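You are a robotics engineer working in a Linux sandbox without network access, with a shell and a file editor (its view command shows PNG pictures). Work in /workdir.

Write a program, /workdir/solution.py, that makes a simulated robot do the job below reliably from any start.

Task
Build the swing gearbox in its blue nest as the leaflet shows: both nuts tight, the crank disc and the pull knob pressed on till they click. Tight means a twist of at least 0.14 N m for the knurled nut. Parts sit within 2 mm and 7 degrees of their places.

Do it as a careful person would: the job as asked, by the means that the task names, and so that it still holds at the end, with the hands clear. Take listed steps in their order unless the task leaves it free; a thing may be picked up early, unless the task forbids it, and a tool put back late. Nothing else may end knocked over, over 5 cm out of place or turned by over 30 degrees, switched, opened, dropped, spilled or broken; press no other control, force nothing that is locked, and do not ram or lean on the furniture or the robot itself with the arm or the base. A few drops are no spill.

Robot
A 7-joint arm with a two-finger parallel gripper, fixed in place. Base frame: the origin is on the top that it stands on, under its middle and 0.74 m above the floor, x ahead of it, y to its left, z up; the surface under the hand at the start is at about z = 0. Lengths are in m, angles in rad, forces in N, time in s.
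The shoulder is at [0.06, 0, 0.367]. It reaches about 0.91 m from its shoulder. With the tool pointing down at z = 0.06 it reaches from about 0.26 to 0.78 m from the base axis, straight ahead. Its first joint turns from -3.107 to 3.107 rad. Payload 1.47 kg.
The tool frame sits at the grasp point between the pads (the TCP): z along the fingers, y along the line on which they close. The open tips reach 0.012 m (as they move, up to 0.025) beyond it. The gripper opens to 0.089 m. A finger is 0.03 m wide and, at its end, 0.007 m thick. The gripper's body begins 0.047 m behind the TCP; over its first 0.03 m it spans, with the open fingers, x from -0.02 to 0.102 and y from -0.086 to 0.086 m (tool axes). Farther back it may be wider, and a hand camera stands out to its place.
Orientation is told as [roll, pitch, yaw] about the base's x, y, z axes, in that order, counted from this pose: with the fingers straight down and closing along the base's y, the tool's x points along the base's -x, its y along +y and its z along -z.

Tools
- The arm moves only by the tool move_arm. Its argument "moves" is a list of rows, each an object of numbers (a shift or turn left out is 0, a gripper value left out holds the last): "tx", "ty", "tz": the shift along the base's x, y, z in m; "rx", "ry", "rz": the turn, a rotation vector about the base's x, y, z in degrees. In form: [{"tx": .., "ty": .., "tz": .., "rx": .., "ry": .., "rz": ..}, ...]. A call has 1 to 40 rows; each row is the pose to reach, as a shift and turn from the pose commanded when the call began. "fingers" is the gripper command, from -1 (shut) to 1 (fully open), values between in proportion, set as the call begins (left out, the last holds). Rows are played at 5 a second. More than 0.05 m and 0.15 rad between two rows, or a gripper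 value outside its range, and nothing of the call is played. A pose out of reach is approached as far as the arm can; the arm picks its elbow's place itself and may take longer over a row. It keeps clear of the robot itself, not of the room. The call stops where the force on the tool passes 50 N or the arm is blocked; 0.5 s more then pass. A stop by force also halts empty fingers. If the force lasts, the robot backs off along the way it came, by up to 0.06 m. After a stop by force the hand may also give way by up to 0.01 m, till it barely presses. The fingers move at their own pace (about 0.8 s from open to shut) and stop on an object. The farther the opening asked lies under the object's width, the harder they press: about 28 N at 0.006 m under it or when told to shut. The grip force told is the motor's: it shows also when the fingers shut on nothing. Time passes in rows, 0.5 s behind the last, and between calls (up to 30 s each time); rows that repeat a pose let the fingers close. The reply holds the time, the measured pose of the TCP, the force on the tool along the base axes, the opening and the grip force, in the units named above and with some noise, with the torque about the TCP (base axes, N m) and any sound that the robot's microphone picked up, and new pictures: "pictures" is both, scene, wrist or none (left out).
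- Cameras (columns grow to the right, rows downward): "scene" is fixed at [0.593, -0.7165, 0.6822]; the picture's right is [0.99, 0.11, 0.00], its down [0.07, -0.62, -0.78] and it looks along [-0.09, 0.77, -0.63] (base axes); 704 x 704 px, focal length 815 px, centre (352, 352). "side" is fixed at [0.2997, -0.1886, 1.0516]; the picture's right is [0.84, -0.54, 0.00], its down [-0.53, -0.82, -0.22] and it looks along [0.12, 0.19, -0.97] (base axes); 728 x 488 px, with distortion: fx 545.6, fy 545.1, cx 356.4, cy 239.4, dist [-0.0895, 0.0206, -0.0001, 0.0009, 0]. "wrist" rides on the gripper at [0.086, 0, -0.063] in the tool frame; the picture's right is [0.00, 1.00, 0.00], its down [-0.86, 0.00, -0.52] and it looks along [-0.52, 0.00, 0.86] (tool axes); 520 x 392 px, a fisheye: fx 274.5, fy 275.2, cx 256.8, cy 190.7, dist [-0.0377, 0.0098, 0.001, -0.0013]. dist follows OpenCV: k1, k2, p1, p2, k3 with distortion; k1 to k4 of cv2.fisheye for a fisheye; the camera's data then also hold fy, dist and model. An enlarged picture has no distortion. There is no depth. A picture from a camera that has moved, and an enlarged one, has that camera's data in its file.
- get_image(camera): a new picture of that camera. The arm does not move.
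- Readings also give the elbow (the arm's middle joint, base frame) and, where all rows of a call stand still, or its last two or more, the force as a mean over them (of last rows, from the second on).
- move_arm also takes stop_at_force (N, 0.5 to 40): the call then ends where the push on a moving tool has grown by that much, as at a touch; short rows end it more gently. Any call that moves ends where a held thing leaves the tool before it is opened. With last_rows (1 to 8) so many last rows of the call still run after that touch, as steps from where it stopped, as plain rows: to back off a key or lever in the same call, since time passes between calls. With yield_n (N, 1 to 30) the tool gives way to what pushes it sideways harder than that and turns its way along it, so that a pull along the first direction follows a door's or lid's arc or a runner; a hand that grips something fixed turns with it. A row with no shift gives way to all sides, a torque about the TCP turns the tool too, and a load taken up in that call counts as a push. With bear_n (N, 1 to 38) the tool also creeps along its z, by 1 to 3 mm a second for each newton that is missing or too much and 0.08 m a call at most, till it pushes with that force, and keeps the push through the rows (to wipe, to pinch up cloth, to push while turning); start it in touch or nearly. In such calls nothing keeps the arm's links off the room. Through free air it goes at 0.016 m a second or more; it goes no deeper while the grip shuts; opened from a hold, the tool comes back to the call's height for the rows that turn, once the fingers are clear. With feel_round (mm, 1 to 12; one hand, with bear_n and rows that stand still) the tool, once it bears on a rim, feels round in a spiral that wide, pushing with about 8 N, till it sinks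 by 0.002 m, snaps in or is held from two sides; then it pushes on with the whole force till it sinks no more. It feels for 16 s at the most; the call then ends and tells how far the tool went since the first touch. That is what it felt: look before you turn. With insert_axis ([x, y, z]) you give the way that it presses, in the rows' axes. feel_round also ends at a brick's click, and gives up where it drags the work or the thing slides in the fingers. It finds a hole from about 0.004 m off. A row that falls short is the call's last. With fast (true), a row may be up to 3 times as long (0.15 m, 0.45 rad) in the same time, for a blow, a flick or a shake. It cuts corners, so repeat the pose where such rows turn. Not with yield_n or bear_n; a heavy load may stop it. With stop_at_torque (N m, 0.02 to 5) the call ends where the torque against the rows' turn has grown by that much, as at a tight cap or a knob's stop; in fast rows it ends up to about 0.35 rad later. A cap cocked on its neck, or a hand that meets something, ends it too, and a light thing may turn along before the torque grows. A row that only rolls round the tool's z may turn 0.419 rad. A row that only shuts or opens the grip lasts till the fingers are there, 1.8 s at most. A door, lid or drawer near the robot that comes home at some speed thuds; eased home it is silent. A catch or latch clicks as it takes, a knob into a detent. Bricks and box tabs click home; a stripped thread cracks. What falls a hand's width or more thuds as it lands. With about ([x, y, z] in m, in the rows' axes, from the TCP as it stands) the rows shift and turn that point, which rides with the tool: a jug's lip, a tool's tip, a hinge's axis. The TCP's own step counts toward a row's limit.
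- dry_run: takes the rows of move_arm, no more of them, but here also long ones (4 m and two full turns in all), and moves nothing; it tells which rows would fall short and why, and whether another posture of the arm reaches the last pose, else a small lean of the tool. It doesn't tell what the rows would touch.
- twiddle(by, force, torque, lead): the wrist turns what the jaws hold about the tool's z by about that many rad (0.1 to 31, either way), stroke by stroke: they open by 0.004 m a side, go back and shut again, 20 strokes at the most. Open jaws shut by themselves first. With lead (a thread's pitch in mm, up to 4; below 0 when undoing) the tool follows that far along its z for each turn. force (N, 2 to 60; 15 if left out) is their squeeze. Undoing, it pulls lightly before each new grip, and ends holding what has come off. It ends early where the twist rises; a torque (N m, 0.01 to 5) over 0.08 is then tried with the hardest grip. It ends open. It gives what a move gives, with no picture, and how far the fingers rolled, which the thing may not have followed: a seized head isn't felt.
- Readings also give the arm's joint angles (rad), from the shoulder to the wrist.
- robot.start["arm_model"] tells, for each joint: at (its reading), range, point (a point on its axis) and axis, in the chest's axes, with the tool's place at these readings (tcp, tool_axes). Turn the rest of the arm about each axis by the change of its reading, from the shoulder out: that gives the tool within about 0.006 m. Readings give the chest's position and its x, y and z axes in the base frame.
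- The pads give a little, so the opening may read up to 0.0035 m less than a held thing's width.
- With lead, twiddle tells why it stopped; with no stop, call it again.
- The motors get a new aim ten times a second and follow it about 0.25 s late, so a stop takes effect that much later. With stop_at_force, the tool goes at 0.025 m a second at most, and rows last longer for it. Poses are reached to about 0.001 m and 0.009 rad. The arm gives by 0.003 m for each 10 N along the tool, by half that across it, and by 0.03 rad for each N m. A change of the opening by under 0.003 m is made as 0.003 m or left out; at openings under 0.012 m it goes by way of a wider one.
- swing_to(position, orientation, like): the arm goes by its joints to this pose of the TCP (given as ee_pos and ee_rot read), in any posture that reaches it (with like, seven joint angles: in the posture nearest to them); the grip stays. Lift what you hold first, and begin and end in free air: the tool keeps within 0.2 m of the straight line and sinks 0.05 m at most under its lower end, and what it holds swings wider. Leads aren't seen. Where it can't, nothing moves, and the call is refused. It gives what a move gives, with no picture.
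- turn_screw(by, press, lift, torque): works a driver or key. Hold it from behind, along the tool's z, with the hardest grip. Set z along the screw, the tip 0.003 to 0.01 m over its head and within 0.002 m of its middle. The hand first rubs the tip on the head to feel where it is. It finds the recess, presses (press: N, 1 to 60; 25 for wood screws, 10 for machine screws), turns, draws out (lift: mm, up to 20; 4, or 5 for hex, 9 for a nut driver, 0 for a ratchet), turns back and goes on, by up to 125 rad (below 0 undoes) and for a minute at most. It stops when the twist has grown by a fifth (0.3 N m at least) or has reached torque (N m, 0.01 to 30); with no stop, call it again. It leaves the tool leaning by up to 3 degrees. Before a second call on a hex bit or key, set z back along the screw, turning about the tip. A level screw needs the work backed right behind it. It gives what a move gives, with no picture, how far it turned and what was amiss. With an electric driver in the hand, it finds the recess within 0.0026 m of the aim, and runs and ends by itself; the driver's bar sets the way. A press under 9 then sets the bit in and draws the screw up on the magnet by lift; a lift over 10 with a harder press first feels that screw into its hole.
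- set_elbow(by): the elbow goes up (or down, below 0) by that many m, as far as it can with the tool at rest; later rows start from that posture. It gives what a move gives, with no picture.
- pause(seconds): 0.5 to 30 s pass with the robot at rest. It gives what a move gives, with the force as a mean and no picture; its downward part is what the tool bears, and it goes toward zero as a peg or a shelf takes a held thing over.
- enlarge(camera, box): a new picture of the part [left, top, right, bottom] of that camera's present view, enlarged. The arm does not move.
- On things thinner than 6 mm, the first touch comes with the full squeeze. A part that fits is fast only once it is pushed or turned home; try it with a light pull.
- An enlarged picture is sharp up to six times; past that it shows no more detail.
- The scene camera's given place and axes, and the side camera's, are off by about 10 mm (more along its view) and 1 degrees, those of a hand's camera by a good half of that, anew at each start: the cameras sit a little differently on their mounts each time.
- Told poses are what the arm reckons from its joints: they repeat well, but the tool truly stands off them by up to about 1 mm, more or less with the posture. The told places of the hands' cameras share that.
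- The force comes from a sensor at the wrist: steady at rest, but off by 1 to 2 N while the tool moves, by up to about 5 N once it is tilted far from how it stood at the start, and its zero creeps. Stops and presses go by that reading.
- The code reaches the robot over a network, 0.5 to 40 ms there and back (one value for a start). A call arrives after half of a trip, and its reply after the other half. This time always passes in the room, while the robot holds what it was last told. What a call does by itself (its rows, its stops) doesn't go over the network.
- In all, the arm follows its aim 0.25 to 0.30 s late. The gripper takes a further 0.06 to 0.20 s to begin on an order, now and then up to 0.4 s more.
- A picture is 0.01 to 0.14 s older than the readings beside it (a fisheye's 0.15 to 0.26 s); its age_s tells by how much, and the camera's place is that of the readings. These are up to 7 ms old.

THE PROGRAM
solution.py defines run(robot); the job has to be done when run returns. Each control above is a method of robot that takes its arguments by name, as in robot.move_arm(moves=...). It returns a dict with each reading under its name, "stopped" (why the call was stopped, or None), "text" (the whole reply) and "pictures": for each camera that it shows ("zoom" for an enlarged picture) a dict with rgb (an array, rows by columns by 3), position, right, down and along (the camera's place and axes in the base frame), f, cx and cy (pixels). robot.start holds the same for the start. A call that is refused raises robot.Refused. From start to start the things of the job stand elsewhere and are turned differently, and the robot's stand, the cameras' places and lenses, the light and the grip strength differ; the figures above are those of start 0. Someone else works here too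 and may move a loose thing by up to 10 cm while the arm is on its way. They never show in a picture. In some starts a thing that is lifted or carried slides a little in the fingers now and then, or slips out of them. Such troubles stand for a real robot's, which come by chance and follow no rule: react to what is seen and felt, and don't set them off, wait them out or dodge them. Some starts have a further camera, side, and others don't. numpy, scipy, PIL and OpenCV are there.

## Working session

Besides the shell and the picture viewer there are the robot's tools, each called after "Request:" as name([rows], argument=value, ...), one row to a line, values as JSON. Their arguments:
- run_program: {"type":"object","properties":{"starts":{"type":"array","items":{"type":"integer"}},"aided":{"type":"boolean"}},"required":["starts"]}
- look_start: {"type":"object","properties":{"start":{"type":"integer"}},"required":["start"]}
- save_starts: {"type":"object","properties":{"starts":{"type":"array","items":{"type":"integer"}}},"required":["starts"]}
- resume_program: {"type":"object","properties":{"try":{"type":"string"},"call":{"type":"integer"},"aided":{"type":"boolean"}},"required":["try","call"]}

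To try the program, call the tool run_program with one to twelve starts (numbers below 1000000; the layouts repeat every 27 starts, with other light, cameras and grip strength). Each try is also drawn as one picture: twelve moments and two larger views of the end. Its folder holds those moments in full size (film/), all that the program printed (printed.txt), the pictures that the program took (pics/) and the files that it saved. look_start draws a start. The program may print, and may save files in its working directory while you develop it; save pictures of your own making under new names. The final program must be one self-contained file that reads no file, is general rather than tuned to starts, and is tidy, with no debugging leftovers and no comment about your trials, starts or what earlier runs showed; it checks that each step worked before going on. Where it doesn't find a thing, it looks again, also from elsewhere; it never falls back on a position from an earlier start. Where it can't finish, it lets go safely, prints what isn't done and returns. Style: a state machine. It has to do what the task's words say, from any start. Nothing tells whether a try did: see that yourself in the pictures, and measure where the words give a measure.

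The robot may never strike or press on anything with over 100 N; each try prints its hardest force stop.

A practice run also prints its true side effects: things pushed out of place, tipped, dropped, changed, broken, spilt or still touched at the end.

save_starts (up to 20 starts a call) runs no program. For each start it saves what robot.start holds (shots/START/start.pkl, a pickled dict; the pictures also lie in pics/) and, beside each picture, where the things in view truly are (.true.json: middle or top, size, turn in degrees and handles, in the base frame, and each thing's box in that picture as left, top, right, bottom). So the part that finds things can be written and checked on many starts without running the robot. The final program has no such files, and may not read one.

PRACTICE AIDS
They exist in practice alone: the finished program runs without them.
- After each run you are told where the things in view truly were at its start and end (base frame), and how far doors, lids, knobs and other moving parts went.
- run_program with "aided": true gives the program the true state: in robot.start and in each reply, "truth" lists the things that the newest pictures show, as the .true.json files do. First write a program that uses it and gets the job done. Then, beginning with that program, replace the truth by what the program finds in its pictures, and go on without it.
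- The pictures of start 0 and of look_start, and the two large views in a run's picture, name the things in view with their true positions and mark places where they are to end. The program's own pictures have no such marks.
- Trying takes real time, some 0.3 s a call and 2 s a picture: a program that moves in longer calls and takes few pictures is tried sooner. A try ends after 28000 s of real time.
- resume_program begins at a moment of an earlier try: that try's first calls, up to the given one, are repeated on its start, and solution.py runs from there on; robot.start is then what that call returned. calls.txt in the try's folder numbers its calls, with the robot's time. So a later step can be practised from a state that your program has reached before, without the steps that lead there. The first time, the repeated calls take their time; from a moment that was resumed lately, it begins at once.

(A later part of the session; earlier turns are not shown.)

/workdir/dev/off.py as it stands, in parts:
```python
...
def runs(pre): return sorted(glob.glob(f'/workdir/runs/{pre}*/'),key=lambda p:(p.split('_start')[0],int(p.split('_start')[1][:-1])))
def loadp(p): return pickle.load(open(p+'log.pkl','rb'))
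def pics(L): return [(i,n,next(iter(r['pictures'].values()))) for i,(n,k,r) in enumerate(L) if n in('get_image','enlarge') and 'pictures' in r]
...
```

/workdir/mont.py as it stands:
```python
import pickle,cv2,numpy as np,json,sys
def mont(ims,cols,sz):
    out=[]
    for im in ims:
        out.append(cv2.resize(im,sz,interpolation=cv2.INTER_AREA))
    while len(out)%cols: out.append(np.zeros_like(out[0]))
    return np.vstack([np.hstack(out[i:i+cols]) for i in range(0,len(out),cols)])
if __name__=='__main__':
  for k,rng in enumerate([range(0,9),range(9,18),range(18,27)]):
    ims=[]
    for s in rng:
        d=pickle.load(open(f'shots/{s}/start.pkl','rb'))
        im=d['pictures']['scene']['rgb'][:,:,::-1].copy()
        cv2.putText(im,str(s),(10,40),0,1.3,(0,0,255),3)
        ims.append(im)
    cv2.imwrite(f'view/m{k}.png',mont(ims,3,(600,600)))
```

```bash
cd /workdir && cat src/d_arm.py src/e_eyes.py src/h_job.py
```

```text
# ---------------------------------------------------------------- the arm

class Chain:
    """The arm's kinematics, for many postures at once."""

    FLIP = 2.65                                 # the fifth joint with the wrist flipped, for near work

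    def __init__(self, start):
        model, chest = start['arm_model'], np.array(start['chest position'])
        self.zero = np.array(model['at'])
        self.points = np.array(model['point']) + chest
        self.axes = unit(np.array(model['axis']))
        self.tool = frame(*model['tool_axes'], model['tcp'] + chest)
        self.low, self.high = np.array(model['range']).T
        self.low[3] = 0.33                      # the elbow stays on this side of straight
        self.twists = np.zeros((7, 4, 4))
        for twist, point, axis in zip(self.twists, self.points, self.axes):
            twist[:3, :3] = np.cross(np.eye(3), axis)
            twist[:3, 3] = np.cross(point, axis)

    def forward(self, q):
        """The tool's poses, and a point and the direction of each joint's axis."""
        T = np.tile(np.eye(4), (len(q), 1, 1))
        points, axes = [], []
        for i, twist in enumerate(self.twists):
            points.append(T[:, :3, :3] @ self.points[i] + T[:, :3, 3])
            axes.append(T[:, :3, :3] @ self.axes[i])
            a = (q[:, i] - self.zero[i])[:, None, None]
            T = T @ (np.eye(4) + np.sin(a) * twist + (1 - np.cos(a)) * twist @ twist)
        return T @ self.tool, np.stack(points, 1), np.stack(axes, 1)

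    def postures(self, tools):
        """The ways to reach tool poses, with the wrist plain or flipped: the pose's index, joints, strain."""
        tools = np.asarray(tools)
        bearing = np.arctan2(tools[:, 1, 3], tools[:, 0, 3] - SHOULDER[0])
        upright = Rotation.from_rotvec(np.cross(-tools[:, :3, 2], Z)).apply(tools[:, :3, 0])
        roll = bearing - np.arctan2(upright[:, 1], upright[:, 0])
        seeds = []
        for flip, bend in [(0, 0.8), (self.FLIP, -0.5), (-self.FLIP, -0.5)]:
            seeds.append(np.tile([0, 0.3, 0, 2.1, flip, bend, 0], (len(tools), 1)))
            seeds[-1][:, 0], seeds[-1][:, 6] = bearing, wrap(roll - flip)
        index = np.tile(np.arange(len(tools)), 3)
        q, strain = self.solve(tools[index], np.vstack(seeds))
        found = np.isfinite(strain)
        return index[found], q[found], strain[found]

    def solve(self, tools, seeds):
        """Joint angles for tool poses, near the seeds, and their strain (infinite if out of reach)."""
        tools = np.asarray(tools)
        q = seeds + np.zeros((len(tools), 7))
        margin = np.array([0.2, 0.2, 0.2, 0.2, 0.2, 0.2, 0.25])
        weight = np.array([0, 0, 0.4, 0, 0.2, 0, 0])
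        flipped = np.abs(q[:, 4]) > np.pi / 2
        easy = np.outer(flipped * np.sign(q[:, 4]) * self.FLIP, np.arange(7) == 4)
        for _ in range(30):
            T, points, axes = self.forward(q)
            miss = np.hstack([400 * (tools[:, :3, 3] - T[:, :3, 3]),
                              50 * np.cross(T[:, :3, :3], tools[:, :3, :3], axis=1).sum(2)])
            J = np.concatenate([400 * np.cross(axes, T[:, None, :3, 3] - points), 100 * axes], 2)
            excess = q - np.clip(q, self.low + margin, self.high - margin)
            stiffness = weight + 0.05 + 150 * (excess != 0)
            step = np.linalg.solve(J @ J.transpose(0, 2, 1) + stiffness[:, None] * np.eye(7),
                                   J @ miss[..., None] - (weight * (q - easy) + 150 * excess)[..., None])[..., 0]
            q = q + step * np.minimum(1, 0.25 / (np.abs(step).max(1, keepdims=True) + 1e-9))
            if np.abs(step).max() < 2e-3:
                break
        strain = (3 * weight * (q - easy) ** 2 + 150 * excess ** 2).sum(1) + 0.3 * flipped
        strain += 3 * np.maximum(0.9 - q[:, 3], 0) ** 2 + 10 * np.maximum(q[:, 3] - 2.8, 0) ** 2
        reached = (np.linalg.norm(miss, axis=1) < 0.5) & (np.abs(q[:, 2]) < 0.9)
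        reached &= np.all((q > self.low + 0.08) & (q < self.high - 0.08), 1)
        return q, np.where(reached, strain, np.inf)

    def link_balls(self, q):
        """Centres and radii of balls that cover the forearm and the wrist."""
        points = self.forward(q)[1]
        forearm = [points[:, 3] + s * (points[:, 4] - points[:, 3]) for s in np.linspace(0, 0.8, 5)]
        return np.stack(forearm + [points[:, 4], points[:, 6]], 1), np.array([0.06] * 5 + [0.07, 0.055])


class Trouble(Exception):
    """A step that did not work; the state machine decides what follows."""


class Arm:
    """Moves the hand, clear of what is known to stand about."""

    CLUTTER = 0.040                             # no loose part stands higher
    MARGIN = 0.015
    UNKNOWN = 0.285                             # nor does the leaflet

    def __init__(self, robot):
        self.robot = robot
        self.chain = Chain(robot.start)
        self.floor = self.UNKNOWN               # the height that the hand stays over in free air
        self.furniture = []                     # bodies that the whole arm keeps clear of
        self.work = []                          # bodies that the hand only passes over
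        self.load = None                        # the held body, in the tool's frame
        self.read(robot.start)

    def read(self, reply):
        self.tool = pose(reply['ee_pos'], Rotation.from_euler('xyz', reply['ee_rot']).as_rotvec()) @ DOWN
        self.q = np.array(reply['joint angles'])
        self.opening, self.squeeze = reply['opening'], reply['gripper_force']
        self.force, self.still = np.array(reply['wrist_force']), False
        return reply

    def rest(self):
        """Lets the arm come to rest, as a picture is older than the readings beside it."""
        if not self.still:
            self.read(self.robot.pause(seconds=0.5))
            self.still = True

    def play(self, tools, **options):
        """Plays rows through these poses. They are counted from the measured pose, which undoes its sag."""
        rows = [dict(zip(('tx', 'ty', 'tz', 'rx', 'ry', 'rz'),
                         np.r_[T[:3, 3] - self.tool[:3, 3], turn_between(self.tool, T) / DEG].tolist()))
                for T in tools]
        if 'opening' in options:
            options['fingers'] = float(np.clip(2 * options.pop('opening') / FULL_OPENING - 1, -1, 1))
        return self.read(self.robot.move_arm(moves=rows, **options))

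    def line(self, goal, step=0.03, rest=0, **options):
        """Goes straight to a pose."""
        turn, shift = turn_between(self.tool, goal), goal[:3, 3] - self.tool[:3, 3]
        count = int(np.clip(np.ceil(max(np.linalg.norm(shift) / step, np.linalg.norm(turn) / 0.14)), 1, 36))
        shares = np.r_[np.arange(1, count + 1) / count, np.ones(rest)]
        return self.play([shifted(turned(self.tool, s * turn), s * shift) for s in shares], **options)

    def stay(self, rows, **options):
        return self.play([self.tool] * rows, **options)

    def settle(self, goal):
        """Trims the pose till the measured one is the goal."""
        for _ in range(3):
            if gap_between(self.tool, goal) < 0.2 * MM and np.linalg.norm(turn_between(self.tool, goal)) < 0.25 * DEG:
                break
            self.line(goal)

    def balls(self, opening, load):
        balls = hand_balls(opening)
        if load is not None:
            points = load.points[::max(1, len(load.points) // 50)]
            balls = np.vstack([balls, np.c_[points, np.zeros(len(points))]])
        return balls

    def room(self, tools, opening, bodies, floor=-1.0, load=None):
        """The least gap between the hand, at each pose, and these bodies or a level floor."""
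        tools, balls = np.asarray(tools), self.balls(opening, load)
        centres = balls[:, :3] @ tools[:, :3, :3].transpose(0, 2, 1) + tools[:, None, :3, 3]
        gaps = centres[..., 2] - floor
        for body in bodies:
            gaps = np.minimum(gaps, body.distance(centres))
        return (gaps - balls[:, 3]).min(1)

    def arm_room(self, q):
        centres, radii = self.chain.link_balls(q)
        gaps = centres[..., 2] - self.floor
        for body in self.furniture + ROBOT[::2]:
            gaps = np.minimum(gaps, body.distance(centres))
        return (gaps - radii).min(1)

    def free_room(self, q, opening):
        """The gap in free air at each posture; over the bench a small one counts as enough."""
        tools = self.chain.forward(q)[0]
        low = self.room(tools, opening, self.work, self.floor, self.load) + self.MARGIN - 3 * MM
        beside = self.room(tools, opening, self.furniture + ROBOT, load=self.load)
        return np.minimum.reduce([low, beside, self.arm_room(q)])

    def route(self, start, end):
        """Postures to swing through from start to end, or None."""
        needed = min(self.MARGIN, *self.free_room(np.array([start, end]), self.opening) - 2 * MM)
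        for vias in self.detours(start, end):
            stops = np.array([start, *vias, end])
            legs = np.linspace(stops[:-1], stops[1:], 48, axis=1)
            tips = [self.chain.forward(leg)[0][:, :3, 3] for leg in legs]
            direct = all(np.linalg.norm(p - np.linspace(p[0], p[-1], len(p)), axis=1).max() < 0.16
                         and p[:, 2].min() > min(p[0, 2], p[-1, 2]) - 0.035 for p in tips)
            if direct and self.free_room(np.vstack(legs), self.opening).min() >= needed:
                return stops[1:]
        return None

    def detours(self, start, end):
        """Ever wider ways between two postures, as lists of postures on the way."""
        yield []
        for rise, shares in [(0.015, [0.5]), (0.04, [0.5]), (0.03, [0.3, 0.7]), (0.09, [0.5]), (0.05, [0, 0.5, 1]),
                             (0.12, [0.1, 0.5, 0.9]), (0.2, [0, 0.5, 1]), (0.3, [0, 0.5, 1])]:
            share = np.array(shares)[:, None]
            seeds = start + share * (end - start)
            tools = self.chain.forward(seeds)[0]
            ends = self.chain.forward(np.array([start, end]))[0][:, 2, 3]
            tools[:, 2, 3] = ends[0] + share[:, 0] * (ends[1] - ends[0]) + rise
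            for out in (0, 0.06, -0.06, -0.15):
                vias, strain = self.chain.solve([shifted(T, out * outward(T[:3, 3])) for T in tools], seeds)
                if np.isfinite(strain).all():
                    yield vias

    def travel(self, goal, q):
        """Goes through free air to a pose, in the posture q. Tells whether there was a way."""
        if np.abs(q - self.q).max() < 0.35 and gap_between(self.tool, goal) < 0.02:
            self.line(goal)
            return True
        stops = self.route(self.q, q)
        if stops is None:
            return False
        for tool, like in zip([*self.chain.forward(stops)[0][:-1], goal], stops):
            orientation = Rotation.from_matrix((tool @ DOWN)[:3, :3]).as_euler('xyz')
            try:
                reply = self.robot.swing_to(position=tool[:3, 3].tolist(), orientation=orientation.tolist(),
                                            like=like.tolist())
            except self.robot.Refused:
                return False
            if self.read(reply)['stopped']:
                raise Trouble('stopped on the way: ' + reply['stopped'])
        return gap_between(self.tool, goal) < 5 * MM

    def effort(self, q):
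        """How much of a way it is to each posture; a flip of the wrist counts extra."""
        return 0.45 * np.abs(q - self.q).max(-1) + 1.5 * (np.abs(q[:, 4] - self.q[4]) > 1.5)

    def reach_best(self, tools, costs):
        """Travels to the cheapest of these poses that is free and in reach; gives its index."""
        tools = np.asarray(tools)
        index, q, strain = self.chain.postures(tools)
        costs = np.asarray(costs)[index] + strain + self.effort(q)
        costs[self.free_room(q, self.opening) < 0.8 * self.MARGIN] = np.inf
        for i in np.argsort(costs)[:8]:
            if np.isfinite(costs[i]) and self.travel(tools[index[i]], q[i]):
                return index[i]
        raise Trouble('found no way to a free pose')


# ---------------------------------------------------------------- the cameras

class Eyes:
    """Takes pictures, and brings the hand's camera to where it sees a point."""

    def __init__(self, robot, arm):
        self.robot, self.arm = robot, arm
        self.first = {name: View(picture) for name, picture in robot.start['pictures'].items()}
        self.lens = self.first['wrist']
        self.fixed = [name for name in self.first if name != 'wrist']
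        self.mount = inverse(arm.tool) @ self.lens.told     # the hand's camera in the tool's frame, as told
        self.trim = pose()                                  # and how it really sits against that
        self.on_hand(self.lens)
        self.trim_by_fingers([self.lens])

    def on_hand(self, view):
        view.eye = view.told @ self.trim
        view.tool, view.opening = view.told @ inverse(self.mount), self.arm.opening
        view.hand = [Body(hand_shape(view.opening), view.tool)]
        return view

    def picture(self, camera='wrist'):
        if camera != 'wrist':
            return View(self.robot.get_image(camera=camera)['pictures'][camera], self.first[camera].mat)
        self.arm.rest()
        return self.on_hand(View(self.robot.get_image(camera=camera)['pictures'][camera], self.lens.mat))

    def close_up(self, point, radius):
        """An enlarged picture, by the hand's camera, of a ball round a point."""
        self.arm.rest()
        seen = apply(inverse(self.arm.tool @ self.mount @ self.trim), point)
        half = np.clip(self.lens.focal[0] * np.arctan(radius / np.linalg.norm(seen)), 44, self.lens.size[1] / 2 - 2)
        middle = np.clip(self.lens.pixels(seen), half, self.lens.size - half)
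        reply = self.robot.enlarge(camera='wrist', box=np.r_[middle - half, middle + half].tolist())
        return self.on_hand(View(reply['pictures']['zoom'], self.lens.mat))

    def go_and_see(self, point, distance, angles, dislike=lambda tool: 0.0):
        """Brings the camera to that distance from a point, which it sees at one of these angles to the tool."""
        tools, eyes, costs = [], [], []
        for yaw, angle, lean in itertools.product(np.arange(0, 360, 20), angles, (-30, -15, 0, 15, 30, 45)):
            tool = pose(turn=np.cross(outward(point), Z) * lean * DEG) @ flat(0, 0, 0, yaw * DEG) @ DOWN
            sight = tool[:3, :3] @ [-np.sin(angle * DEG), 0, np.cos(angle * DEG)]
            eyes.append(point - distance * sight)
            tools.append(shifted(tool, eyes[-1] - apply(tool, self.mount[:3, 3])))
            costs.append(0.03 * abs(lean) + 10 * max(0, 0.75 + sight[2]) + dislike(tools[-1]))
        lines = np.linspace(eyes, np.tile(point, (len(eyes), 1)), 40)[:-5]
        for body in self.arm.furniture + ROBOT:
            costs = np.where(body.distance(lines).min(0) < 12 * MM, np.inf, costs)
        self.arm.reach_best(tools, costs)

    def retrim(self, trim, views):
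        self.trim = trim
        for view in views:
            view.eye = view.told @ trim

    def trim_by_fingers(self, views):
        """Finds roughly how the camera sits, from where it sees the fingers."""
        sights = [(copy.copy(view), Body(fingers_shape(view.opening), view.tool)) for view in views]
        for view, _ in sights:
            view.hand = []
        x, _ = fit(lambda x: [(view, view.told @ pose(x[:3], x[3:]), fingers) for view, fingers in sights],
                   np.r_[5 * MM, 5 * MM, 10 * MM, [0.5 * DEG] * 3])
        self.retrim(pose(x[:3], x[3:]), views)

    def trim_by_nest(self, views, nests):
        """Refines how the camera sits so that the nest, as each view has it, is in one place; gives that place."""
        tips = apply(inverse(self.mount), fingers_shape(FULL_OPENING).points[::25])
        corners, level = NEST.points[::40], flat(*nests[-1][:2, 3], 0, yaw_of(nests[-1]))
        spread = np.r_[[3 * MM] * 3, [0.6 * DEG] * 3, 0.01, 0.01, MM, 0.05, [0.5 * MM] * 3 * len(views)]

        def moved(x):
            return self.trim @ pose(x[:3], x[3:6]), level @ flat(*x[6:10])

        def misfit(u):
            trim, nest = moved(u * spread)
            errors = [self.lens.pixels(apply(inverse(trim), tips)) - self.lens.pixels(apply(inverse(self.trim), tips))]
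            for view, seen, drift in zip(views, nests, (u * spread)[10:].reshape(-1, 3)):
                eye = shifted(view.told @ trim, drift)
                errors.append(view.pixels(apply(inverse(eye) @ nest, corners)) - view.project(apply(seen, corners)))
            return np.r_[u, np.vstack(errors).ravel()]

        trim, nest = moved(least_squares(misfit, 0 * spread).x * spread)
        self.retrim(trim, views)
        return nest


# ---------------------------------------------------------------- the job

class Job:
    """The state machine. Each state is a method that gives the next state."""

    def __init__(self, robot):
        self.robot = robot
        self.arm = Arm(robot)
        self.eyes = Eyes(robot, self.arm)
        self.nest = self.plate = None
        self.overview = []

    def facing(self, direction):
        """A dislike for tool poses whose camera looks another way over the bench."""
        return lambda tool: 8 * (1 + unit(tool[:3, 0] * [1, 1, 0]) @ direction)

    def search_nest(self):
        """Looks round the bench from high up till the nest shows."""
        arm, eyes = self.arm, self.eyes
        arm.line(shifted(arm.tool, Z * max(0.0, arm.floor + 0.03 - arm.tool[2, 3])), opening=FULL_OPENING)
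        self.guess = find_nest(eyes.first.values())
        return self.survey

    def fence_off(self, views, nest):
        """Finds the leaflet, on either long side of the nest; from then on the hand may go low."""
        for turn in (0, np.pi):
            leaflet = find_leaflet(views, nest @ flat(0, 0, 0, turn))
            if leaflet is not None:
                self.arm.furniture = [Body(LEAFLET.shape, leaflet @ LEAFLET.pose), Body(LEAFLET_BACK, leaflet)]
                self.arm.work, self.arm.floor = [Body(WORKSPACE, nest)], Arm.CLUTTER
                return
        raise Trouble('the leaflet was not seen')

    def survey(self):
        """Measures the nest, the leaflet behind it, and how the hand's camera sits."""
        arm, eyes, nest = self.arm, self.eyes, self.guess
        wide, close = [], []
        for side in sorted((nest[:3, 1], -nest[:3, 1]), key=lambda side: side @ arm.tool[:3, 0]):
            eyes.go_and_see(nest[:3, 3], 0.39, (10, 20), self.facing(side))
            wide.append(eyes.picture())
            nest = find_nest(wide[-1:])
            if nest is None:
                raise Trouble('the nest was not where it had seemed to be')
            close.append(eyes.close_up(nest[:3, 3], 0.115))
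        eyes.trim_by_fingers([eyes.lens, *wide])
        eyes.retrim(eyes.trim, close)
        nest = fit_body(Body(NEST, nest), close, (3 * MM, 3 * MM, MM), (0, 0, 2 * DEG))[0].pose
        self.fence_off(wide, nest)
        eyes.go_and_see(apply(nest, PLATE_TOP * MM * Z), 0.18, (30,))
        close.append(eyes.close_up(apply(nest, PLATE_TOP * MM * Z), 0.1))
        support, trim, self.nest, self.plate = max((eyes.calibrate(close, wide, nest @ flat(0, 0, 0, turn))
                                                    for turn in (0, np.pi)), key=lambda result: result[0])
        if support < 0.4:
            raise Trouble('the plate was not seen in the nest')
        eyes.retrim(trim, wide)
        self.fence_off(wide, self.nest.pose)
        self.overview = wide
        print('trim', trim[:3, 3] / MM, turn_between(pose(), trim) / DEG, support, self.plate.pose[:3, 3], yaw_of(self.plate.pose) / DEG)
```

```bash
cd /workdir && cat dev/off.py dev/wrap.py dev/r2.py dev/t_rack.py dev/dims.py; ls runs; ls runs/011_start30 runs/011_start30/pics | head -60
```

```text
import pickle,time,glob,sys,json
sys.path.insert(0,'/workdir')
for f in sorted(glob.glob('/workdir/src/[a-z]_*.py')): exec(compile(open(f).read(),f,'exec'))
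from mont import mont
np.set_printoptions(precision=2,suppress=True,linewidth=170)
def load(run): return pickle.load(open(glob.glob(f'/workdir/runs/{run}*')[0]+'/log.pkl','rb'))
def draw(view,bodies,blockers=(),k=2,txt=None,im=None,col=(255,0,255)):
    if im is None: im=cv2.resize(view.rgb[:,:,::-1],None,fx=k,fy=k,interpolation=cv2.INTER_CUBIC)
    for b in bodies:
        T=inverse(view.eye)@b.pose
        e=Edges(view,b,list(bodies)+list(blockers),[T,T])
        for p in e.pixels: cv2.circle(im,tuple(np.int32((p+0.5)*k*16-8)),int(k*10),col,-1,cv2.LINE_AA,4)
    if txt: cv2.putText(im,txt,(5,14*k),0,0.45*k,(0,0,255),2)
    return im
def tool_of(r): return pose(r[0])@frame(*r[1].T,(0,0,0))
class Refused(Exception): pass
class Replay:
    """gives logged replies in order"""
    Refused=Refused
    def __init__(s,L,i=0): s.L=L; s.i=i; s.start=L[0][2]
    def __getattr__(s,name):
        def call(**kw):
            s.i+=1
            if s.i>=len(s.L): raise StopIteration
            n,k,r=s.L[s.i]
            assert n==name,(s.i,n,name)
            if 'refused' in r: raise Refused(r['refused'])
            return r
        return call
def runs(pre): return sorted(glob.glob(f'/workdir/runs/{pre}*/'),key=lambda p:(p.split('_start')[0],int(p.split('_start')[1][:-1])))
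def loadp(p): return pickle.load(open(p+'log.pkl','rb'))
def pics(L): return [(i,n,next(iter(r['pictures'].values()))) for i,(n,k,r) in enumerate(L) if n in('get_image','enlarge') and 'pictures' in r]
def views(L,eyes):
    V=[]
    for i,(n,k,r) in enumerate(L):
        if 'ee_pos' in r: eyes.arm.read(r)
        if n in('get_image','enlarge') and 'pictures' in r:
            cam=k['camera']; c=next(iter(r['pictures'].values()))
            v=eyes.on_hand(View(c,eyes.lens.mat)) if cam=='wrist' else View(c,eyes.first[cam].mat)
            v.i=i; v.tag=k.get('tag'); v.truth=r.get('truth'); V.append(v)
    return V
def calibrated(p):
    """job after an offline survey, and all its views"""
    L=loadp(p); j=Job(Replay(L)); eyes=j.eyes
    V=views(L,eyes); wide=[V[0],V[2]]; close=[V[1],V[3],V[4]]
    eyes.trim_by_fingers([eyes.lens,*wide,V[4]]); eyes.retrim(eyes.trim,close); N=[]
    for v in close:
        g=find_nest([v]) if v is not V[4] else N[-1]
        if N and g[:3,0]@N[0][:3,0]<0: g=g@flat(0,0,0,np.pi)
        N.append(fit_body(Body(NEST,g),[v],(4*MM,4*MM,3*MM),(0.6*DEG,0.6*DEG,2*DEG))[0].pose)
    nest=eyes.trim_by_nest(close,N); eyes.retrim(eyes.trim,[v for v in V if hasattr(v,'tool')]+[eyes.lens])
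    j.plate=max([fit_body(Body(PLATE,nest@flat(0,0,0,a)),close,(0.7*MM,0.7*MM,0.2*MM),(0,0,0.6*DEG),[Body(NEST,nest)]) for a in(0,np.pi)],key=lambda r:r[1])[0]
    if j.plate.pose[:3,0]@nest[:3,0]<0: nest=nest@flat(0,0,0,np.pi)
    j.nest=Body(NEST,nest); j.fence_off(wide,nest); j.overview=wide
    return j,V


VERBOSE = False
import pickle, time, traceback
np.set_printoptions(precision=4, suppress=True, linewidth=200)
class Spy:
    def __init__(s, robot):
        s.r = robot; s.start = robot.start; s.Refused = robot.Refused; s.log = [('start', {}, dict(robot.start))]; s.t0 = time.time(); s.truth = robot.start.get('truth', [])
    def __getattr__(s, name):
        f = getattr(s.r, name)
        def call(**kw):
            t = time.time()
            try: r = f(**kw)
            except s.Refused as e:
                print('  REFUSED', name, e); s.log.append((name, kw, {'refused': str(e)})); raise
            s.log.append((name, kw, dict(r)))
            if 'truth' in r and r.get('pictures'): s.truth = r['truth']
            if "ee_pos" in r and (VERBOSE or r["stopped"]):
                k = {a: (round(b, 3) if isinstance(b, float) else b) for a, b in kw.items() if a not in ('moves', 'position', 'orientation', 'like')}
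                x = {a: r[a] for a in ('heard', 'mean force', 'fingers rolled', 'strokes') if a in r}
                q = ' like-q %s' % np.round(np.array(kw['like']) - r['joint angles'], 2) if 'like' in kw else ''
                print(f"  #{len(s.log)-1} {name[:5]}{len(kw.get('moves', [])) or ''} {k or ''} t{r['clock']} w{time.time()-s.t0:.0f} p{r['ee_pos']} r{r['ee_rot']} F{r['wrist_force']} o{r['opening']} g{r['gripper_force']} {x or ''}", (r['stopped'] or '')[:70], (str(np.round(r['joint angles'], 2)) + q) if q else '')
            return r
        return call
    def save(s): pickle.dump(s.log, open('log.pkl', 'wb'))
def run(robot):
    spy = Spy(robot)
    try:
        job = Job(spy)
        job.search_nest(); job.survey()
        T = []
        for n, k, r in spy.log:
            for t in r.get('truth', []):
                if t['name'] not in ('gearbox plate', 'gearbox leaflet') and not any(u['name'] == t['name'] and (t['name'] != 'knurled nut' or np.linalg.norm(np.array(u['centre']) - t['centre']) < 0.01) for u in T): T.append(t)
        while T:
            t = min(T, key=lambda t: np.linalg.norm(t['centre'] - job.arm.tool[:3, 3])); T = [u for u in T if u is not t]
            c = np.array(t['centre']); print('PART', t['name'], c)
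            try:
                big = 'cover' in t['name']
                job.eyes.go_and_see(c, 0.19, (5, 12)); job.eyes.close_up(c, 0.09 if big else 0.065); spy.log[-1][1]['tag'] = (t, 0)
                job.eyes.go_and_see(c, 0.155, (33,)); job.eyes.close_up(c, 0.075 if big else 0.04); spy.log[-1][1]['tag'] = (t, 1)
            except Trouble as e: print('TROUBLE', e)
    except Exception: traceback.print_exc(file=__import__('sys').stdout)
    spy.save()
from dev.dims import *
from functools import lru_cache
D=dict(x=-217.5,y=48.7,l=180,w=52,h=6,px=-217.5,ps=57,py=48.7,pr=2,ph=21,sx=-168,sy=-59,sl=48,sw=52,cx=-168,cy=-59,cs=14.8,ch=17.5,ct=24.5); K=list(D)
@lru_cache(99)
def mk(t):
    d=type('d',(),dict(zip(K,t)))
    return Shape(piece(0,d.h,size=(d.l,d.w),at=(d.x,d.y)),*[piece(d.h,d.ph,d.pr,at=(d.px+k*d.ps,d.py)) for k in(-1,0,1)],
       piece(0,d.h,size=(d.sl,d.sw),at=(d.sx,d.sy)),*[piece(d.h,d.ch,size=(12.8,4),at=(d.cx,d.cy+s*d.cs)) for s in(-1,1)],
       *[piece(d.ch,d.ct,size=(3,4),at=(d.cx+x,d.cy+s*d.cs)) for x in(-4.9,4.9) for s in(-1,1)])
S=[]; R=mk(tuple(D.values()))
for p in runs('011'):
    j,V=calibrated(p)
    for v in V[4:]:
        px=v.project(apply(j.nest.pose,R.points)); 
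        if v.inside(px).mean()>0.3: S.append((v,j.nest.pose))
print(len(S)); S=S[:16]
def scene(x):
    F=mk(tuple(np.array(list(D.values()))+x[:len(K)])); y=x[len(K):].reshape(-1,3)
    return [(v,v.eye,Body(F,shifted(N,d)),[]) for (v,N),d in zip(S,y)]
x,sd=fit_dims(scene,[1.5]*len(K)+[5e-4]*3*len(S),6)
print({k:(float(round(D[k]+a,2)),float(round(s,2))) for k,a,s in zip(K,x,sd)}); print(x[len(K):].reshape(-1,3)/MM)
cv2.imwrite('view/a.png',mont([draw(v,[b],k=1) for v,_,b,_ in scene(x)],4,(480,480)))
from dev.off import *
import dev.off as off
def fit_dims(scene,spread,rounds=5,blockers=lambda i:[]):
    """scene(x)->list of (view,eye,body,blockers); shapes may depend on x"""
    spread=np.array(spread,float); u=np.zeros(len(spread))+1e-3*np.random.default_rng(1).normal(size=len(spread)); h=2e-4
    for rd in range(rounds):
        trials=[scene((u+d)*spread) for d in np.vstack([0*u,h*np.eye(len(u))])]
        Js=[];S=[];O=[];N=[]
        for sights in zip(*trials):
            view,eye,body,bl=sights[0]; view.eye=eye
            T=inverse(eye)@body.pose; e0=inverse(T)[:3,3]
            P,Tn=body.shape.edges(e0); px=view.pixels(apply(T,P))
            keep=view.inside(px)&(apply(T,P)[:,2]>0.01)
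            keep[keep]=~view.hidden(apply(body.pose,P[keep]),[body]+bl)
            if keep.sum()<5: continue
            nrm=unit(view.pixels(apply(T,P+1e-4*Tn))-px)[:,::-1]*[1,-1]
            J=[]
            for v,ey,b,_ in sights[1:]:
                T2=inverse(ey)@b.pose
                if b.shape is body.shape and np.array_equal(T2,T): J.append(np.zeros(keep.sum())); continue
                P2=P if b.shape is body.shape else b.shape.edges(e0)[0]
                if len(P2)!=len(P): J.append(np.zeros(keep.sum())); continue
                J.append(((view.pixels(apply(T2,P2))-px)*nrm).sum(1)[keep]/h)
            sc=view.scale(body.middle)
            s,o=view.contrasts(px[keep],nrm[keep],16,max(1.5,0.9e-3*sc))
            Js.append(np.stack(J,1));S.append(s);O.append(o);N.append(np.full(len(s),np.hypot(0.6,0.12e-3*sc)))
        J=np.vstack(Js);S=np.vstack(S);O=np.vstack(O);N=np.concatenate(N); d=0*u
        for f in np.linspace([3,2,1.5,1,1,1,1,1][rd],1,10):
            sg=N*f; err=O-(J@d)[:,None]; L=S**2*np.exp(-0.5*(err/sg[:,None])**2); tot=L.sum(1)+1e-9
            w=0.3*tot/(tot+0.15)/sg**2; H=J.T@(w[:,None]*J)+np.eye(len(u))
            d=d+np.linalg.solve(H,J.T@(w*(L*err).sum(1)/tot)-(u+d))
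        u=u+d
        print('support',(S*np.exp(-0.5*((O-(J@d)[:,None])/(1.5*N[:,None]))**2)).max(1).mean())
    return u*spread,np.sqrt(np.diag(np.linalg.inv(H)))*spread
def views_of(run,sel=lambda t:True,trim=np.eye(4)):
    L=load(run); V=[]; o=0.089; tool=None
    for i,(n,t,r) in enumerate(L):
        if 'opening' in r: o=r['opening']; tool=pose(r['ee_pos'],Rotation.from_euler('xyz',r['ee_rot']).as_rotvec())@DOWN
        if n=='zoom' and sel(t):
            v=View(r['pictures']['zoom'],np.array([-.55,-.2,4.9])); v.hand=[Body(hand_shape(o),tool)]; v.tool=tool; v.tag=t; v.i=i; v.eye=v.told@trim; V.append(v)
    return V
002_start1
004_start4
005_start3
006_start3
007_start3
008_start23
009_start0
010_start13
010_start2
010_start5
010_start8
011_start30
011_start33
011_start34
011_start35
011_start37
011_start40
011_start41
011_start42
011_start43
011_start45
011_start48
011_start52
runs/011_start30:
calls.txt
film
film.png
log.pkl
pics
printed.txt
solution.py

runs/011_start30/pics:
000_scene.json
000_scene.png
000_side.json
000_side.png
000_wrist.json
000_wrist.png
004_wrist.json
004_wrist.png
005_zoom.json
005_zoom.png
009_wrist.json
009_wrist.png
010_zoom.json
010_zoom.png
013_zoom.json
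013_zoom.png
017_zoom.json
017_zoom.png
020_zoom.json
020_zoom.png
024_zoom.json
024_zoom.png
027_zoom.json
027_zoom.png
030_zoom.json
030_zoom.png
034_zoom.json
034_zoom.png
037_zoom.json
037_zoom.png
041_zoom.json
041_zoom.png
044_zoom.json
044_zoom.png
048_zoom.json
048_zoom.png
052_zoom.json
052_zoom.png
055_zoom.json
055_zoom.png
059_zoom.json
059_zoom.png
062_zoom.json
062_zoom.png
065_zoom.json
065_zoom.png
069_zoom.json
069_zoom.png
072_zoom.json
072_zoom.png
```

```bash
cd /workdir && cat dev/e4.py dev/base.py; cat shots/0/pics/000_scene.true.json | head -c 5000
```

```text
def truth(a,name,near=None):
    L=[t for t in a.last.get('truth',[]) if t['name']==name]
    if near is not None: L.sort(key=lambda t:np.linalg.norm(np.array(t['centre'][:2])-near[:2]))
    return L[0] if L else None
def near_yaw(a,y,p,sym=np.pi):
    az=np.arctan2(p[1],p[0]-0.06)
    c=[y+k*sym for k in range(int(round(2*np.pi/sym)))]
    return min(c,key=lambda v:abs(wrap(v-az-np.pi/2)))
def pick(a,name,p,yaw,w,tipz,open_by=0.012,yawoff=None):
    for k in range(3):
        R=down(yaw)
        a.line(np.r_[a.cp[:2],0.12]); a.line(np.r_[p[:2],0.1],R,fingers=2*min(0.089,w+open_by)/0.089-1,hold=1)
        im=a.image(tag='pre '+name); t=truth(a,name,p); print(t)
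        q=np.array(t['centre'])
        if yawoff is not None: yaw=near_yaw(a,np.radians(t['yaw'])+yawoff,q)
        if np.linalg.norm(q[:2]-p[:2])<0.003: break
        p=q
    R=down(yaw)
    z=tipz+tip(w)
    a.line(np.r_[q[:2],z+0.02],R); a.line(np.r_[q[:2],z],stop_at_force=4)
    a.play([(a.cp,a.cR)]*4,fingers=-1)
    a.line(a.cp+[0,0,0.06],hold=1)
    im=a.image(tag='held '+name); print(truth(a,name,p))
    zoom_at(a,im,a.p+a.R@[0,0,0.025],0.03 if w<0.05 else 0.06,'held '+name)
    return z,yaw
def put(a,name,X,yaw,zseat,zfree,w):
    R=down(yaw)
    a.line(np.r_[X[:2],zfree+0.03],R); a.line(np.r_[X[:2],zfree+0.005],hold=2)
    im=a.image(tag='hover '+name); print(truth(a,name,X),truth(a,'gearbox plate'))
    zoom_at(a,im,np.r_[PL[:2],0.02],0.08,'hover plate')
    zoom_at(a,im,a.p+a.R@[0,0,0.032],0.03 if w<0.05 else 0.06,'hover '+name)
    a.line(np.r_[X[:2],zseat-0.002],stop_at_force=3,step=0.003)
    print('ABOVE SEAT',a.p[2]-zseat)
    if a.p[2]-zseat>0.0015:
        r=a.play([(a.cp,a.cR)]*3,bear_n=8,feel_round=3); print(r['text'])
        print('ABOVE SEAT',a.p[2]-zseat)
    a.play([(a.cp,a.cR)]*3,fingers=2*(w+0.007)/0.089-1)
    a.line(np.r_[a.cp[:2],0.11],hold=1)
    im=a.image(tag='after '+name); print(truth(a,name,X),truth(a,'gearbox plate'))
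    zoom_at(a,im,np.r_[PL[:2],0.02],0.07,'after '+name)
PL=np.zeros(3)

def brief(r):
    print('   >>',[l for l in r['text'].split('\n') if not l.startswith(('chest','elbow','joint','ee_','clock','wrist_f'))])
def nut(a,p,X,py):
    z,yaw=pick(a,'knurled nut',p,py+np.pi/2+0.3,0.017,0.005)
    R=down(py+np.pi/2+0.3)
    a.line(np.r_[X[:2],z+0.08],R); a.line(np.r_[X[:2],z+0.054],hold=2)
    im=a.image(tag='hover nut'); print(truth(a,'knurled nut',X))
    zoom_at(a,im,np.r_[PL[:2],0.03],0.08,'hover plate')
    zoom_at(a,im,a.p+a.R@[0,0,0.028],0.03,'hover nut')
    a.line(np.r_[X[:2],z+0.040],stop_at_force=3,step=0.003)
    print('NUT BOTTOM',a.p[2]-z)
    if a.p[2]-z>0.0465:
        r=a.play([(a.cp,a.cR)]*3,bear_n=6,feel_round=2); brief(r)
        print('NUT BOTTOM',a.p[2]-z)
    for k in range(4):
        r=a.note('tw',a.r.twiddle(by=20,force=15,torque=0.18,lead=0.8)); a.sync(); a.show('twiddle'); brief(r)
        print('NUT BOTTOM',a.p[2]-z)
        im=a.image(tag='tw'); print(truth(a,'knurled nut',X))
        zoom_at(a,im,a.p+a.R@[0,0,0.028],0.03,'tw')
        if r['stopped']: break
    a.line(np.r_[a.cp[:2],0.12])
def cap(a,name,p,X,yaw,w,tz):
    z,_=pick(a,name,p,yaw,w,tz)
    a.line(np.r_[X[:2],z+0.08],down(yaw)); a.line(np.r_[X[:2],z+0.057],hold=2)
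    im=a.image(tag='hover '+name); print(truth(a,name,X))
    zoom_at(a,im,np.r_[PL[:2],0.03],0.08,'hover plate')
    zoom_at(a,im,a.p+a.R@[0,0,0.028],0.03,'hover '+name)
    r=a.line(np.r_[X[:2],z+0.038],stop_at_force=3,step=0.003); brief(r)
    print('BOTTOM',a.p[2]-z)
    for f in (6,12,20,30):
        r=a.play([(a.cp,a.cR)]*8,bear_n=f); brief(r)
        print('BOTTOM',a.p[2]-z)
        im=a.image(tag='press'); print(truth(a,name,X))
    zoom_at(a,im,a.p+a.R@[0,0,0.028],0.03,'pressed '+name)
    a.play([(a.cp,a.cR)]*3,fingers=2*(w+0.007)/0.089-1)
    a.line(np.r_[a.cp[:2],0.11],hold=1)
    im=a.image(tag='after '+name); print(truth(a,name,X))
    zoom_at(a,im,np.r_[PL[:2],0.04],0.07,'after '+name)
def run(robot):
    a=Arm(robot)
    S={'crank gear':[0.134,0.306],'idler gear':[0.558,0.048],'worm gear':[0.378,0.227],'steel worm':[0.496,-0.132],'gearbox cover':[0.619,-0.117],'crank disc':[0.452,-0.078],'pull knob':[0.516,-0.295]}
    try:
        a.swing([0.42,-0.05,0.25],down(1.0)); a.image(); 
        T={t['name']:t for t in a.last['truth']}
        pl=T['gearbox plate']; PL[:]=pl['centre']; py=np.radians(pl['yaw'])
        at=lambda x,y: PL+rz(py)@[x/1e3,y/1e3,0]
        P=lambda n: np.array(T[n]['centre']) if n in T else np.r_[S[n],0]
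        z,yaw=pick(a,'steel worm',P('steel worm'),1.5,0.042,0.0008,yawoff=0)
        put(a,'steel worm',at(-44.5,0),near_yaw(a,py,PL),z+0.0245,z+0.034,0.042)
        for n,x,w,tz,o in [('crank gear',26,0.012,0.0065,1.2),('idler gear',0,0.012,0.011,0),('worm gear',-26,0.009,0.0205,0.2)]:
            z,yaw=pick(a,n,P(n),py+np.pi/2+o,w,tz)
            put(a,n,at(x,0),py+np.pi/2,z+0.014,z+0.032,w)
        t=T['gearbox cover']
        z,yaw=pick(a,'gearbox cover',P('gearbox cover'),1.0,0.058,0.008,yawoff=0,open_by=0.02)
        t=truth(a,'gearbox cover') or t
        y2=py+np.round(wrap(yaw-np.radians(t['yaw']))/np.pi)*np.pi
        put(a,'gearbox cover',at(0,0),y2,z+0.014,z+0.053,0.058)
        nut(a,np.array([0.6,-0.188,0]),at(-9,-21.3),py)
        nut(a,np.array([0.758,-0.168,0]),at(47,19),py)
        cap(a,'pull knob',P('pull knob'),at(-26,0),py+np.radians(130),0.019,0.009)
        cap(a,'crank disc',P('crank disc'),at(26,0),py+np.radians(42),0.025,0.0015)
    finally:
        a.save()
import numpy as np, cv2, pickle, time
from scipy.spatial.transform import Rotation as Rot
DOWN=np.diag([-1.,1.,-1.])
def wrap(a): return (a+np.pi)%(2*np.pi)-np.pi
def rz(a): return Rot.from_rotvec([0,0,a]).as_matrix()
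def ry(a): return Rot.from_rotvec([0,a,0]).as_matrix()
def rx(a): return Rot.from_rotvec([a,0,0]).as_matrix()
def down(yaw): return rz(yaw)@DOWN
def rpy_of(R): return Rot.from_matrix(R@DOWN.T).as_euler('xyz')
def R_of(rpy): return Rot.from_euler('xyz',rpy).as_matrix()@DOWN
class Kin:
    def __init__(s,start):
        m=start['arm_model']; s.at=np.array(m['at']); s.rng=np.array(m['range'])
        c=np.array(start['chest position'])
        s.pt=np.array(m['point'])+c; s.ax=np.array(m['axis']); s.ax/=np.linalg.norm(s.ax,axis=1)[:,None]
        s.tcp=np.array(m['tcp'])+c; s.R=np.array(m['tool_axes']).T
    def fk(s,q):
        R=np.eye(3); t=np.zeros(3); P=[];A=[]
        for i in range(7):
            P.append(R@s.pt[i]+t); A.append(R@s.ax[i])
            Q=Rot.from_rotvec(s.ax[i]*(q[i]-s.at[i])).as_matrix()
            t=R@(s.pt[i]-Q@s.pt[i])+t; R=R@Q
        return R@s.tcp+t,R@s.R,np.array(P),np.array(A)
    def ik(s,p,R):
        az=np.arctan2(p[1],p[0]-0.06); yaw=rpy_of(R)[2]
        q=np.array([az,0.2,0,1.9,0,1.0,wrap(az-yaw+np.pi)])
        free=[0,1,3,4,5,6]
        for _ in range(100):
            x,Q,P,A=s.fk(q)
            e=np.r_[p-x,0.3*Rot.from_matrix(R@Q.T).as_rotvec()]
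            if np.linalg.norm(e)<1e-4: return q
            J=np.vstack([np.cross(A,x-P).T,0.3*A.T])[:,free]
            d=J.T@np.linalg.solve(J@J.T+1e-4*np.eye(6),e)
            q[free]+=d*min(1,0.3/np.abs(d).max())
        return None
class Arm:
    def __init__(s,robot):
        s.r=robot; s.kin=Kin(robot.start); s.log=[]; s.note('start',robot.start); s.sync()
    def note(s,name,r,tag=''):
        s.last=r
        if 'ee_pos' in r:
            s.p=np.array(r['ee_pos']); s.R=R_of(r['ee_rot']); s.q=np.array(r['joint angles']); s.state=r
        s.log.append((name,tag,{k:v for k,v in r.items()}))
        return r
    def sync(s): s.cp=s.p.copy(); s.cR=s.R.copy()
    def show(s,tag=''):
        r=s.state
        print(len(s.log)-1,tag,'t',r['clock'],'p',r['ee_pos'],'rot',r['ee_rot'],'err',np.round((s.p-s.cp)*1e3,1),'F',r['wrist_force'],'T',r['ft_torque'],'o',r['opening'],r['gripper_force'],'q',r['joint angles'],r['stopped'],{k:v for k,v in r.items() if k not in('clock','ee_pos','ee_rot','wrist_force','ft_torque','opening','gripper_force','joint angles','stopped','text','pictures','truth','elbow','chest position','chest axes','arm_model')})
    def rows(s,poses):
        out=[]
        for p,R in poses:
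            d=p-s.cp; w=np.degrees(Rot.from_matrix(R@s.cR.T).as_rotvec())
            out.append(dict(zip(('tx','ty','tz','rx','ry','rz'),map(float,np.r_[d,w]))))
        return out
    def play(s,poses,**kw):
        r=s.note('move',s.r.move_arm(moves=s.rows(poses),**kw))
        s.cp,s.cR=poses[-1][0].copy(),poses[-1][1].copy()
        s.show(str(kw))
        if r['stopped'] or 'bear_n' in kw: s.sync()
        return r
    def line(s,p,R=None,step=0.04,turn=0.14,hold=0,**kw):
        p=np.array(p,float); R=s.cR if R is None else R
        w=Rot.from_matrix(R@s.cR.T).as_rotvec()
        n=max(1,int(np.ceil(max(np.linalg.norm(p-s.cp)/step,np.linalg.norm(w)/turn))))
        poses=[(s.cp+(p-s.cp)*k/n,Rot.from_rotvec(w*k/n).as_matrix()@s.cR) for k in range(1,n+1)]
        poses+=[poses[-1]]*hold
        for i in range(0,len(poses),40):
            r=s.play(poses[i:i+40],**kw)
            if r['stopped']: break
        return r
    def swing(s,p,R):
        q=s.kin.ik(np.array(p,float),R)
        r=s.note('swing',s.r.swing_to(position=list(map(float,p)),orientation=list(map(float,rpy_of(R))),like=list(map(float,q))))
        s.cp=np.array(p,float); s.cR=R.copy(); s.show('swing '+str(np.round(q,2)))
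        return r
    def grip(s,width,hold=5):
        return s.play([(s.cp,s.cR)]*hold,fingers=float(np.clip(2*width/0.089-1,-1,1)))
    def image(s,cam='wrist',tag=''):
        return s.note('image',s.r.get_image(camera=cam),tag)['pictures'][cam]
    def zoom(s,box,cam='wrist',tag=''):
        r=s.r.enlarge(camera=cam,box=[float(b) for b in box])
        r=dict(r); r['pose']=(s.p.copy(),s.R.copy(),s.q.copy())
        return s.note('zoom',r,tag)['pictures']['zoom']
    def save(s): pickle.dump(s.log,open('log.pkl','wb'))
def project(c,X):
    X=np.atleast_2d(X)-c['position']
    v=np.stack([X@c['right'],X@c['down'],X@c['along']],-1)
    if c.get('model')=='fisheye':
        r=np.hypot(v[:,0],v[:,1]); th=np.arctan2(r,v[:,2]); k=c['dist']
        s=th*(1+k[0]*th**2+k[1]*th**4+k[2]*th**6+k[3]*th**8)/np.maximum(r,1e-9)
        return np.stack([c['f']*s*v[:,0]+c['cx'],c['fy']*s*v[:,1]+c['cy']],-1)
    return np.stack([c['f']*v[:,0]/v[:,2]+c['cx'],c.get('fy',c['f'])*v[:,1]/v[:,2]+c['cy']],-1)
def tip(o): return 0.059098+np.sqrt(0.055**2-(o/2-0.008997)**2)+0.061-0.15
def zoom_at(a,w,X,half,tag):
    u=project(w,X)[0]; d=np.linalg.norm(X-w['position'])
    h=min(195,max(43,half/d*275))
    u=np.clip(u,[h,h],[520-h,392-h])
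    return a.zoom([u[0]-h,u[1]-h,u[0]+h,u[1]+h],tag=tag)
{"time_s": 0.0, "things": [{"name": "crank gear", "centre": [0.134, 0.306, 0.017], "size": [0.037, 0.037, 0.034], "yaw": 113.0, "tilt": 0, "foot_top_z": [0.0, 0.034], "box": [138, 264, 151, 284]}, {"name": "idler gear", "centre": [0.558, 0.048, 0.01], "size": [0.035, 0.035, 0.019], "yaw": -163.0, "tilt": 0, "foot_top_z": [0.0, 0.019], "box": [383, 393, 412, 414]}, {"name": "worm gear", "centre": [0.378, 0.227, 0.018], "size": [0.027, 0.027, 0.036], "yaw": -152.0, "tilt": 0, "foot_top_z": [0.0, 0.036], "box": [273, 296, 293, 321]}, {"name": "steel worm", "centre": [0.496, -0.132, 0.004], "size": [0.009, 0.042, 0.009], "yaw": 13.0, "tilt": 176, "foot_top_z": [0.0, 0.009], "box": [325, 494, 335, 526]}, {"name": "gearbox cover", "centre": [0.619, -0.117, 0.014], "size": [0.116, 0.058, 0.027], "yaw": 134.0, "tilt": 0, "foot_top_z": [0.0, 0.027], "box": [391, 456, 499, 557]}, {"name": "knurled nut", "centre": [0.6, -0.188, 0.006], "size": [0.017, 0.017, 0.012], "yaw": 2.0, "tilt": 0, "foot_top_z": [0.0, 0.012], "box": [414, 548, 432, 567]}, {"name": "knurled nut", "centre": [0.758, -0.168, 0.006], "size": [0.017, 0.017, 0.012], "yaw": 60.0, "tilt": 0, "foot_top_z": [0.0, 0.012], "box": [567, 547, 586, 565]}, {"name": "crank disc", "centre": [0.452, -0.078, 0.009], "size": [0.025, 0.025, 0.018], "yaw": -66.0, "tilt": 0, "foot_top_z": [0.0, 0.018], "box": [287, 460, 309, 481]}, {"name": "pull knob", "centre": [0.516, -0.295, 0.01], "size": [0.019, 0.019, 0.02], "yaw": -53.0, "tilt": 0, "foot_top_z": [0.0, 0.02], "box": [317, 626, 338, 652]}]}
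```

View /workdir/start0/pics/000_scene.png

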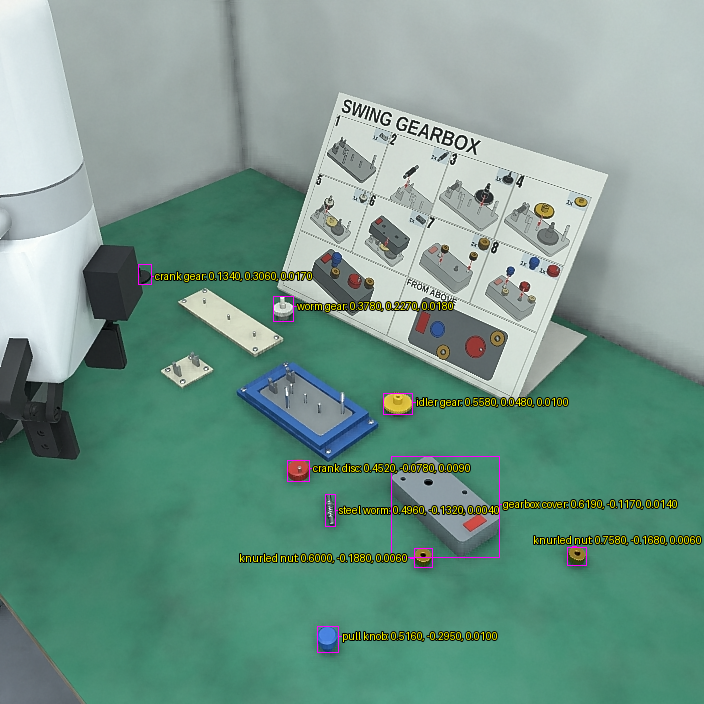

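```bash
cd /workdir && cat mont.py; cat > dev/t_ov.py <<'E'
from dev.off import *
ims=[]
for p in runs('011')[:4]:
    L=loadp(p); P=pics(L)
    for k in (0,2): ims.append(cv2.resize(P[k][2]['rgb'][:,:,::-1],None,fx=1.5,fy=1.5,interpolation=cv2.INTER_CUBIC))
cv2.imwrite('view/a.png',mont(ims[:6],2,(780,588)))
E
python -m dev.t_ov
```

```text
import pickle,cv2,numpy as np,json,sys
def mont(ims,cols,sz):
    out=[]
    for im in ims:
        out.append(cv2.resize(im,sz,interpolation=cv2.INTER_AREA))
    while len(out)%cols: out.append(np.zeros_like(out[0]))
    return np.vstack([np.hstack(out[i:i+cols]) for i in range(0,len(out),cols)])
if __name__=='__main__':
  for k,rng in enumerate([range(0,9),range(9,18),range(18,27)]):
    ims=[]
    for s in rng:
        d=pickle.load(open(f'shots/{s}/start.pkl','rb'))
        im=d['pictures']['scene']['rgb'][:,:,::-1].copy()
        cv2.putText(im,str(s),(10,40),0,1.3,(0,0,255),3)
        ims.append(im)
    cv2.imwrite(f'view/m{k}.png',mont(ims,3,(600,600)))
```

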